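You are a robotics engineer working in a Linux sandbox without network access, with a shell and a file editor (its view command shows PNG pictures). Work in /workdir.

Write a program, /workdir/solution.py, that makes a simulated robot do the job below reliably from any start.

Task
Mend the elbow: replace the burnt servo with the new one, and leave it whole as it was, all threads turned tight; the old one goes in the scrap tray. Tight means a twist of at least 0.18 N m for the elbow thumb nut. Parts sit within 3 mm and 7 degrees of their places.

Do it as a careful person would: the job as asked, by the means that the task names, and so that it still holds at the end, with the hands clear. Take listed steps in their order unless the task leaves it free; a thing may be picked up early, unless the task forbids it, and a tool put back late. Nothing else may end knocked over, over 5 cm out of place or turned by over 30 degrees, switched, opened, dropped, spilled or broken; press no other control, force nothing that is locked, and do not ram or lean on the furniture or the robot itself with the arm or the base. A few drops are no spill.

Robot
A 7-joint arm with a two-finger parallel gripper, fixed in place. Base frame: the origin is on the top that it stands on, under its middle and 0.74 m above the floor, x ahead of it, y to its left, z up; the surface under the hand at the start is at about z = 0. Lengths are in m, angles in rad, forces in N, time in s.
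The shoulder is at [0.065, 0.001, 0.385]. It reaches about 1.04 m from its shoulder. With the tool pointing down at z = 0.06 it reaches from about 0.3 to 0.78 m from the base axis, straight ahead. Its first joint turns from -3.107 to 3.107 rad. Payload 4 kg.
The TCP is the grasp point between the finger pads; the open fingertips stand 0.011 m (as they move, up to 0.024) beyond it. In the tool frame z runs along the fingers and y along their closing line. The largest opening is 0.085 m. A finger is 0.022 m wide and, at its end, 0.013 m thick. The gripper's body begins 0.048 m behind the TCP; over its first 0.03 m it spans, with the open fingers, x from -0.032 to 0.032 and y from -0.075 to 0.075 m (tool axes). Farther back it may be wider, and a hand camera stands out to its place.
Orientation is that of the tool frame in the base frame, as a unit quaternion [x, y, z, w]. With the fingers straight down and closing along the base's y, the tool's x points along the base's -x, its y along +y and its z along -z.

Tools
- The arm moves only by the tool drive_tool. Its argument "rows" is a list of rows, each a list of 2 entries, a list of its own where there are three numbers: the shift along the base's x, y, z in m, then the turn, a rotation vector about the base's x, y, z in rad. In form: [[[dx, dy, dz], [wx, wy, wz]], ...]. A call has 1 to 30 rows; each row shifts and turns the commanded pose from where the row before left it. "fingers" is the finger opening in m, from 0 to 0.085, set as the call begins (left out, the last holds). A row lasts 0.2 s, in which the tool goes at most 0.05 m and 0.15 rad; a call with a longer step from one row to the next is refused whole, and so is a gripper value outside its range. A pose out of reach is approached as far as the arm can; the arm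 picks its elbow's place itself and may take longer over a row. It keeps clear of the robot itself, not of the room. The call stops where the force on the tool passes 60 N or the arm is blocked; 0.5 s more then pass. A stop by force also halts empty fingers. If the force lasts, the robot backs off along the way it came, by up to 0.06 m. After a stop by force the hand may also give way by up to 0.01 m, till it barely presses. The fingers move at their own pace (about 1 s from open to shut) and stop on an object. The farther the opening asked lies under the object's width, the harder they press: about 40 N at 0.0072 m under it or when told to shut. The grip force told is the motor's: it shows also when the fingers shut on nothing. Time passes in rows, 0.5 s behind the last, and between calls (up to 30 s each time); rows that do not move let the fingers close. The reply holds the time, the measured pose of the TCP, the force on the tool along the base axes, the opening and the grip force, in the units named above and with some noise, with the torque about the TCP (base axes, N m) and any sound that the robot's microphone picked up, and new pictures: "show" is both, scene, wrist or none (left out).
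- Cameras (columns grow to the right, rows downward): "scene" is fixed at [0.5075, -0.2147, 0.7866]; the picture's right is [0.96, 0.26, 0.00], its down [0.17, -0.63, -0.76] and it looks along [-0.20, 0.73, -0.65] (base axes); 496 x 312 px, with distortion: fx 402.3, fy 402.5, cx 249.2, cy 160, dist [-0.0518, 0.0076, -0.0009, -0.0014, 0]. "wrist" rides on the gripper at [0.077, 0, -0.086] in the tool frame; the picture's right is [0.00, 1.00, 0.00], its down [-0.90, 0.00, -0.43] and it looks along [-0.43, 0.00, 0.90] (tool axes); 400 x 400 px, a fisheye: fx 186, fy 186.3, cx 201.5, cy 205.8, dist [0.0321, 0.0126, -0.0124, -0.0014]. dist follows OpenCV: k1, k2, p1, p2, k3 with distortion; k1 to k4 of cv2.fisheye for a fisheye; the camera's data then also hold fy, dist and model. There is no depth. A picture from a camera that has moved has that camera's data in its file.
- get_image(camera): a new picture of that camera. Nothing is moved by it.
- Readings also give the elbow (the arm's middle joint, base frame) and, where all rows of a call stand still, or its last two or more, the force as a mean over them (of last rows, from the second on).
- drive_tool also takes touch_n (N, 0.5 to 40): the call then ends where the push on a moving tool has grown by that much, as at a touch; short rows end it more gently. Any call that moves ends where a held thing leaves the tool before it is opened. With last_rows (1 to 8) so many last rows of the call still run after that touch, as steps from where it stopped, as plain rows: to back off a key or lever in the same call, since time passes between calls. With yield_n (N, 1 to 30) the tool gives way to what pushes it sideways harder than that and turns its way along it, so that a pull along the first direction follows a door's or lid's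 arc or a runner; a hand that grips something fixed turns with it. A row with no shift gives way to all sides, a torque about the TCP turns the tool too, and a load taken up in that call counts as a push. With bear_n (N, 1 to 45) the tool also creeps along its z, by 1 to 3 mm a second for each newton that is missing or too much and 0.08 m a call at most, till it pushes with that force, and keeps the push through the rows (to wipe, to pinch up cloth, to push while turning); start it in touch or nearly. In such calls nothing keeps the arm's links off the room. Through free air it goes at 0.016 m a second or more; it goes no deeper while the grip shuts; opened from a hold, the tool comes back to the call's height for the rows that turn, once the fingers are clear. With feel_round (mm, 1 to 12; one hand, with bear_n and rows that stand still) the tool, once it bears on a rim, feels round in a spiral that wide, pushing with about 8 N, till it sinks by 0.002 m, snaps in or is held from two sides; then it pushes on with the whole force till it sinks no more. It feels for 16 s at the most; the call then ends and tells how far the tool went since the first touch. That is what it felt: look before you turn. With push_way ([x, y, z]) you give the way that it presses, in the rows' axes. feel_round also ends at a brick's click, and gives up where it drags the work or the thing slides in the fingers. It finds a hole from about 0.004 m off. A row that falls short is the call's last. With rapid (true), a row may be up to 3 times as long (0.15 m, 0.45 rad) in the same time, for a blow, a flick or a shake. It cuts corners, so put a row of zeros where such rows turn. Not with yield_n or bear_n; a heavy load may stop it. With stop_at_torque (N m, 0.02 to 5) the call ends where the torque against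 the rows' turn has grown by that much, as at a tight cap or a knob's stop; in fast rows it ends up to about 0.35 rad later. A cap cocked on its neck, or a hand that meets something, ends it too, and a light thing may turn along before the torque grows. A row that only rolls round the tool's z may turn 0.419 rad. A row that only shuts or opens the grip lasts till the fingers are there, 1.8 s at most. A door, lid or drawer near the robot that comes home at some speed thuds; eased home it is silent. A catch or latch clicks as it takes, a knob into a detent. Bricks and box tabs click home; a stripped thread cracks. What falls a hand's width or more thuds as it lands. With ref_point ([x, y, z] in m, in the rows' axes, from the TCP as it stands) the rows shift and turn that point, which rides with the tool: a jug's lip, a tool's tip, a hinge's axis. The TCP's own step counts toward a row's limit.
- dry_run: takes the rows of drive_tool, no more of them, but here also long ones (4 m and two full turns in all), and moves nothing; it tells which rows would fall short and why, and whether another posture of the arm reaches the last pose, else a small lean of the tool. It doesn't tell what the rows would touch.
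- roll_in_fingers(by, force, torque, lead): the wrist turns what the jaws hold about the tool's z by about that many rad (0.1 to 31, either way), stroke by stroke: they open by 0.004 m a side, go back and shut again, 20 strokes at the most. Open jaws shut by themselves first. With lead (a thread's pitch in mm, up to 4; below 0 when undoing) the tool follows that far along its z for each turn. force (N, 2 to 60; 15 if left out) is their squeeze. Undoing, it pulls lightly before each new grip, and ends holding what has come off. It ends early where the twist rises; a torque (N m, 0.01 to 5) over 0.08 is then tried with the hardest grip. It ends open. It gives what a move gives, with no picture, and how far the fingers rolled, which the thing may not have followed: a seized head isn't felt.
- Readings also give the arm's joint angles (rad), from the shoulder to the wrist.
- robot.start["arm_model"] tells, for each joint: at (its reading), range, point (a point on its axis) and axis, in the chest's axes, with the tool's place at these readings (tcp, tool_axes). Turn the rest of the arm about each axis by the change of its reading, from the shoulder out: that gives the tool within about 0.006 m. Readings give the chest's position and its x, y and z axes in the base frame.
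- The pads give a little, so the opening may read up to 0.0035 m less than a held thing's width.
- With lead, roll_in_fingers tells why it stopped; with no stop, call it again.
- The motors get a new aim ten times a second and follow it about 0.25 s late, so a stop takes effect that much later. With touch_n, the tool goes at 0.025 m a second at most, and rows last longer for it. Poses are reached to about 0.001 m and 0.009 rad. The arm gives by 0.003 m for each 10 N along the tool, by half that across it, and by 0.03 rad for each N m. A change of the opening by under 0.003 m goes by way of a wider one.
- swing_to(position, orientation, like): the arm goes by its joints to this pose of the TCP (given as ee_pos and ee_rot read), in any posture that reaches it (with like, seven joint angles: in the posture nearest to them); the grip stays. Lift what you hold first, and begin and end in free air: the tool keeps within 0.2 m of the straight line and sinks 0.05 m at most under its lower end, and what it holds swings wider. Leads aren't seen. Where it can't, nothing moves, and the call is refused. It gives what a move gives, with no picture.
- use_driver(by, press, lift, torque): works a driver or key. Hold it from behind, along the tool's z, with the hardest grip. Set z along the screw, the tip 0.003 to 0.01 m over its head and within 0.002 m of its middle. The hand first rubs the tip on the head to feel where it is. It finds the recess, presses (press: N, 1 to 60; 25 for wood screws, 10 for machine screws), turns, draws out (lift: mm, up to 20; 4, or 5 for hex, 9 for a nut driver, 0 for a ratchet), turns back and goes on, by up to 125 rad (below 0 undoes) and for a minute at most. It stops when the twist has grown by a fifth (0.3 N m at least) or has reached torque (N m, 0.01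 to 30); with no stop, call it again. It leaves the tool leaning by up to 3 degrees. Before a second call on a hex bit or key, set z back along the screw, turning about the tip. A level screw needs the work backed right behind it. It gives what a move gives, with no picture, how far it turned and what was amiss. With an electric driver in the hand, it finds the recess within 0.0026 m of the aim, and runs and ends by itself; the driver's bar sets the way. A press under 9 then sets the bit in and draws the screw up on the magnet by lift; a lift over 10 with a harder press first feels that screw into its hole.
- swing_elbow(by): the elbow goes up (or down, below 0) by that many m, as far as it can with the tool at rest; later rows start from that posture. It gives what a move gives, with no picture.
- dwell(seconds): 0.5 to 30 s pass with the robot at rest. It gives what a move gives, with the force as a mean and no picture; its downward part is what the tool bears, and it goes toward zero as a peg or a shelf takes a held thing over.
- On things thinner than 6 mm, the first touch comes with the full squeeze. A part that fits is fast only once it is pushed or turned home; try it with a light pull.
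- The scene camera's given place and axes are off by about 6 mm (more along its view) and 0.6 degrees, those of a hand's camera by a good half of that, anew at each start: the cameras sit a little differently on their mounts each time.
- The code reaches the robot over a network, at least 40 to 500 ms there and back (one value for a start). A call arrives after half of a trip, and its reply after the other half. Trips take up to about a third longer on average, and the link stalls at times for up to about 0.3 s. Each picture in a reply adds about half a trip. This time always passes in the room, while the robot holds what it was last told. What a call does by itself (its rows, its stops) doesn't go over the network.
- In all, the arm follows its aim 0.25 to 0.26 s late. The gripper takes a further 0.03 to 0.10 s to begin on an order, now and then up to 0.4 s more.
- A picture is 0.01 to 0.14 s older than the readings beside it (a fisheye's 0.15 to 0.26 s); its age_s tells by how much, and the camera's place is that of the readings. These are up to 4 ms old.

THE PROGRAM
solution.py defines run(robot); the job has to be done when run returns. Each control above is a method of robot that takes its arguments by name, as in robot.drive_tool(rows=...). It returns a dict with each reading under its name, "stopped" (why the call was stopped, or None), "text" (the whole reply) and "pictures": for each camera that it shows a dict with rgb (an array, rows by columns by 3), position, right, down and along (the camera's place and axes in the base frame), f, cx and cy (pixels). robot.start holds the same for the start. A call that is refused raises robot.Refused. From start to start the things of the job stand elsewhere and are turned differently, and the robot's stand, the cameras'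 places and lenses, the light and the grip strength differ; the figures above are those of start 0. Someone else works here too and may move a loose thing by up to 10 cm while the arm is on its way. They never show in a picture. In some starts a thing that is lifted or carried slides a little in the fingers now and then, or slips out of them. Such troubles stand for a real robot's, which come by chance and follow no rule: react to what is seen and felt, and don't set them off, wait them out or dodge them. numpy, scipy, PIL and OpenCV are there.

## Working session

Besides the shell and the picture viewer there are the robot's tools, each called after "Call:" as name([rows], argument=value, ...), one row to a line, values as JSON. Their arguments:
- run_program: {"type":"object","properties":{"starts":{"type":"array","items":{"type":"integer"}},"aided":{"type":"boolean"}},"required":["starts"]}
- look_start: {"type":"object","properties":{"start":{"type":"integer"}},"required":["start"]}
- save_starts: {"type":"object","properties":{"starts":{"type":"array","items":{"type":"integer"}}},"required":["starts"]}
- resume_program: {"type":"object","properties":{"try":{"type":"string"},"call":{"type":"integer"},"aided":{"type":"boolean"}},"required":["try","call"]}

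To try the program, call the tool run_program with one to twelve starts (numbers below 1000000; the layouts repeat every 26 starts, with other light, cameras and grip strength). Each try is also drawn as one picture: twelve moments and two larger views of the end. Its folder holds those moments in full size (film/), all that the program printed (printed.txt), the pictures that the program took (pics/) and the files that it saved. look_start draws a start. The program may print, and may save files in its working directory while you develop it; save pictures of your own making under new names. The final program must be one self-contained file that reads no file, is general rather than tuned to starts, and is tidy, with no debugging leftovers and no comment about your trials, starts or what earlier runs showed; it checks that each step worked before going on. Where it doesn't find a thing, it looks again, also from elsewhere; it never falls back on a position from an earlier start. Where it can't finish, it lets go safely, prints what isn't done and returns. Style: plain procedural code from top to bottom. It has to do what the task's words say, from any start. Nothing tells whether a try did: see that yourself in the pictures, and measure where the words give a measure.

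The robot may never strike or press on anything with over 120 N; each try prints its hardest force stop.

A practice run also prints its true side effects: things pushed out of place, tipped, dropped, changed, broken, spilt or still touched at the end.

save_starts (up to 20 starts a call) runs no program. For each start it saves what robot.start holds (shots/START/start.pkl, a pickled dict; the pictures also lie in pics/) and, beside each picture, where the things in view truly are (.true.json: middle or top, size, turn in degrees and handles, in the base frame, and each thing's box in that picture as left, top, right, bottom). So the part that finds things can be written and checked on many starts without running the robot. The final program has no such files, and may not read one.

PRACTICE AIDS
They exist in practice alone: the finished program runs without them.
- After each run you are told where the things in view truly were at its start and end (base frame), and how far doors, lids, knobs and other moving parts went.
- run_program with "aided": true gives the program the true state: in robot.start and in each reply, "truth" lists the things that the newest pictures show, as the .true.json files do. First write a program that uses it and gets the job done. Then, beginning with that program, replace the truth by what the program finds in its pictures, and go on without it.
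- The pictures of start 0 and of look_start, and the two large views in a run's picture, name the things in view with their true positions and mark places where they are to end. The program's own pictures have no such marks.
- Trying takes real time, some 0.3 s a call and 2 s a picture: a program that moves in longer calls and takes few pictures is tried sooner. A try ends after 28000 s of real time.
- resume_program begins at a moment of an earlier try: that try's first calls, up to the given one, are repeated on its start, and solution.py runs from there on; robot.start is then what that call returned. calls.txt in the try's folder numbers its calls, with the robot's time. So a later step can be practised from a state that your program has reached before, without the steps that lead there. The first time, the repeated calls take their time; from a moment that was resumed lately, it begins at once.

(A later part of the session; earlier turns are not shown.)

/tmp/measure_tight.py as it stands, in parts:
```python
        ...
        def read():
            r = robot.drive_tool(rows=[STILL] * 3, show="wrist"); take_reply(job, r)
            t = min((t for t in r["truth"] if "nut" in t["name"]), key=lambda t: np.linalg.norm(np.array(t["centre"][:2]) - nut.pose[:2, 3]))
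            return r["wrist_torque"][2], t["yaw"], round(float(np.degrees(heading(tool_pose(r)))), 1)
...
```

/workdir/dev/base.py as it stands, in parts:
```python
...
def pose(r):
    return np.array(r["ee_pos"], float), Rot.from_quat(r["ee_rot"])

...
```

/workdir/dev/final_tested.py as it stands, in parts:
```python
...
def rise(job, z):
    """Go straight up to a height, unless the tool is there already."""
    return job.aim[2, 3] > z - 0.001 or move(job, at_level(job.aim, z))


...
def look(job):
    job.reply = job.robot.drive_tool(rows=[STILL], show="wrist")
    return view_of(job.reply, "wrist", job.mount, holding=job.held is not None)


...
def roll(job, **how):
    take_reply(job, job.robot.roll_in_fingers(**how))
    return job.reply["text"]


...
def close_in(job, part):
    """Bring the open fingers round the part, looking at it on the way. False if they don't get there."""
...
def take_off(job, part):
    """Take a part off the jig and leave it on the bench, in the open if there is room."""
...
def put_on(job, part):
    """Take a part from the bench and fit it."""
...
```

```bash
cd /workdir; cp dev/final_tested.py solution.py; cat >> solution.py <<'E'


_mend = mend


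def mend(job):
    if "truth" not in job.robot.start:
        return _mend(job)
    nut = job.parts[0]
    take_off(job, nut)
    put_on(job, nut)

    def true_yaw():
        look(job)
        near = [t for t in job.reply["truth"] if "nut" in t["name"] and np.linalg.norm(np.array(t["centre"][:2]) - nut.pose[:2, 3]) < 0.01]
        return near[0]["yaw"] if near else None
    print("as left by the program:", true_yaw())
    close_in(job, nut)
    for torque in (0.18, 0.22, 0.28, 0.42):
        text = roll(job, by=1, force=15, torque=torque, lead=1)
        print(torque, "nut yaw", true_yaw(), "|", " ".join(l for l in text.split("\n") if "roll" in l or "twist" in l)[:220])
    rise(job, 0.2)
E
python3 -c "import ast;ast.parse(open('solution.py').read())"
```

```text
(no output)
```

Call:
run_program(starts=[358,354], aided=true)

```text
start 358: the program ran to its end; ended at 576 s after 86 calls; force stops 0; side effects: none; picture: runs/063_start358/film.png
truly, at the start (base frame, m): new servo middle [0.231, -0.217, 0.022], turned 99.0 degrees; servo horn middle [0.47, -0.146, 0.069], turned 0.0 degrees; forearm link middle [0.535, -0.146, 0.083], turned 0.0 degrees; bearing bridge middle [0.47, -0.146, 0.089], turned 0.0 degrees; elbow thumb nut middle [0.47, -0.196, 0.102], turned 0.0 degrees; elbow thumb nut middle [0.47, -0.096, 0.102], turned 0.0 degrees; burnt servo middle [0.459, -0.146, 0.044], turned 0.0 degrees; scrap top [0.855, -0.102, 0.004], turned 8.0 degrees
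truly, at the end (base frame, m): new servo middle [0.231, -0.217, 0.022], turned 99.0 degrees; servo horn middle [0.47, -0.146, 0.069], turned 0.0 degrees; forearm link middle [0.535, -0.146, 0.083], turned 0.0 degrees; bearing bridge middle [0.47, -0.146, 0.089], turned 0.0 degrees; elbow thumb nut middle [0.47, -0.196, 0.102], turned 11.0 degrees; elbow thumb nut middle [0.47, -0.096, 0.102], turned 0.0 degrees; burnt servo middle [0.459, -0.146, 0.044], turned 0.0 degrees; scrap top [0.855, -0.102, 0.004], turned 8.0 degrees; elbow leaflet middle [0.563, 0.157, 0.133], turned -15.0 degrees
as left by the program: 17.0
0.18 nut yaw 17.0 | fingers rolled: 0.017 stopped: the twist at the wrist rose to the torque asked for
0.22 nut yaw 15.0 | fingers rolled: 0.017 stopped: the twist at the wrist rose to the torque asked for
0.28 nut yaw 12.0 | fingers rolled: 0.017 stopped: the twist at the wrist rose to the torque asked for
0.42 nut yaw 11.0 | fingers rolled: 0.489 stopped: the twist at the wrist rose to the torque asked for
Done: the new servo is in, both nuts are tight, and the burnt servo is in the tray.

start 354: the program ran to its end; ended at 573 s after 86 calls; force stops 0; side effects: none; picture: runs/063_start354/film.png
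truly, at the start (base frame, m): new servo middle [0.244, 0.388, 0.022], turned -54.0 degrees; servo horn middle [0.365, 0.3, 0.069], turned 45.0 degrees; forearm link middle [0.411, 0.346, 0.083], turned 45.0 degrees; bearing bridge middle [0.365, 0.3, 0.089], turned 45.0 degrees; elbow thumb nut middle [0.4, 0.264, 0.102], turned 45.0 degrees; elbow thumb nut middle [0.33, 0.335, 0.102], turned 45.0 degrees; burnt servo middle [0.357, 0.292, 0.044], turned 45.0 degrees; scrap top [0.538, 0.549, 0.004], turned 53.0 degrees; elbow leaflet middle [0.096, 0.533, 0.133], turned 53.0 degrees; scrap tray middle [0.538, 0.549, 0.018], turned 53.0 degrees
truly, at the end (base frame, m): new servo middle [0.244, 0.388, 0.022], turned -54.0 degrees; servo horn middle [0.365, 0.3, 0.069], turned 45.0 degrees; forearm link middle [0.411, 0.346, 0.083], turned 45.0 degrees; bearing bridge middle [0.365, 0.3, 0.089], turned 45.0 degrees; elbow thumb nut middle [0.4, 0.264, 0.102], turned -43.0 degrees; elbow thumb nut middle [0.33, 0.335, 0.102], turned 45.0 degrees; burnt servo middle [0.357, 0.292, 0.044], turned 45.0 degrees; scrap top [0.538, 0.549, 0.004], turned 53.0 degrees; scrap tray middle [0.538, 0.549, 0.018], turned 53.0 degrees; elbow leaflet middle [0.096, 0.533, 0.133], turned 53.0 degrees
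as left by the program: -31.0
0.18 nut yaw -27.0 | fingers rolled: 0.0 stopped: the twist at the wrist rose to the torque asked for
0.22 nut yaw -19.0 | fingers rolled: 0.0 stopped: the twist at the wrist rose to the torque asked for
0.28 nut yaw -36.0 | fingers rolled: 0.175 stopped: the twist at the wrist rose to the torque asked for
0.42 nut yaw -43.0 | fingers rolled: 0.122 stopped: the twist at the wrist rose to the torque asked for
Done: the new servo is in, both nuts are tight, and the burnt servo is in the tray.
```

```bash
cd /workdir; cp dev/final_tested.py solution.py; cmp solution.py runs/061_start363/solution.py && echo "restored: solution.py is the tested version"; tail -22 solution.py
```

```text
restored: solution.py is the tested version
    undone = [] if in_tray(job, burnt_servo) else ["put the burnt servo in the scrap tray"]
    undone += [f"fit the {part.name}" for part in (new_servo, *upper[::-1]) if not part.placed]
    print(f"Stopped, as {trouble}. Not done: {'; '.join(undone) or 'the last look into the tray'}.")


def run(robot):
    job = SimpleNamespace(robot=robot, parts=new_parts(), mount=np.zeros(6), jig=None, tray=None, held=None,
                          tried=[], blocked=[])
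    take_reply(job, robot.start)
    try:
        survey(job)
        try:
            mend(job)
        except Exception as trouble:
            print(f"Going over it once more, as {trouble}.")
            stand_back(job)
            ready_arm(job)
            mend(job)
        print("Done: the new servo is in, both nuts are tight, and the burnt servo is in the tray.")
    except Exception as trouble:
        report(job, trouble)
    stand_back(job)
```

```bash
cd /workdir && cmp solution.py dev/final_tested.py && cmp solution.py runs/061_start363/solution.py && echo same; python3 -c "import ast;ast.parse(open('/workdir/solution.py').read());print('parses')"; wc -l solution.py
```

```text
same
parses
1804 solution.py
```

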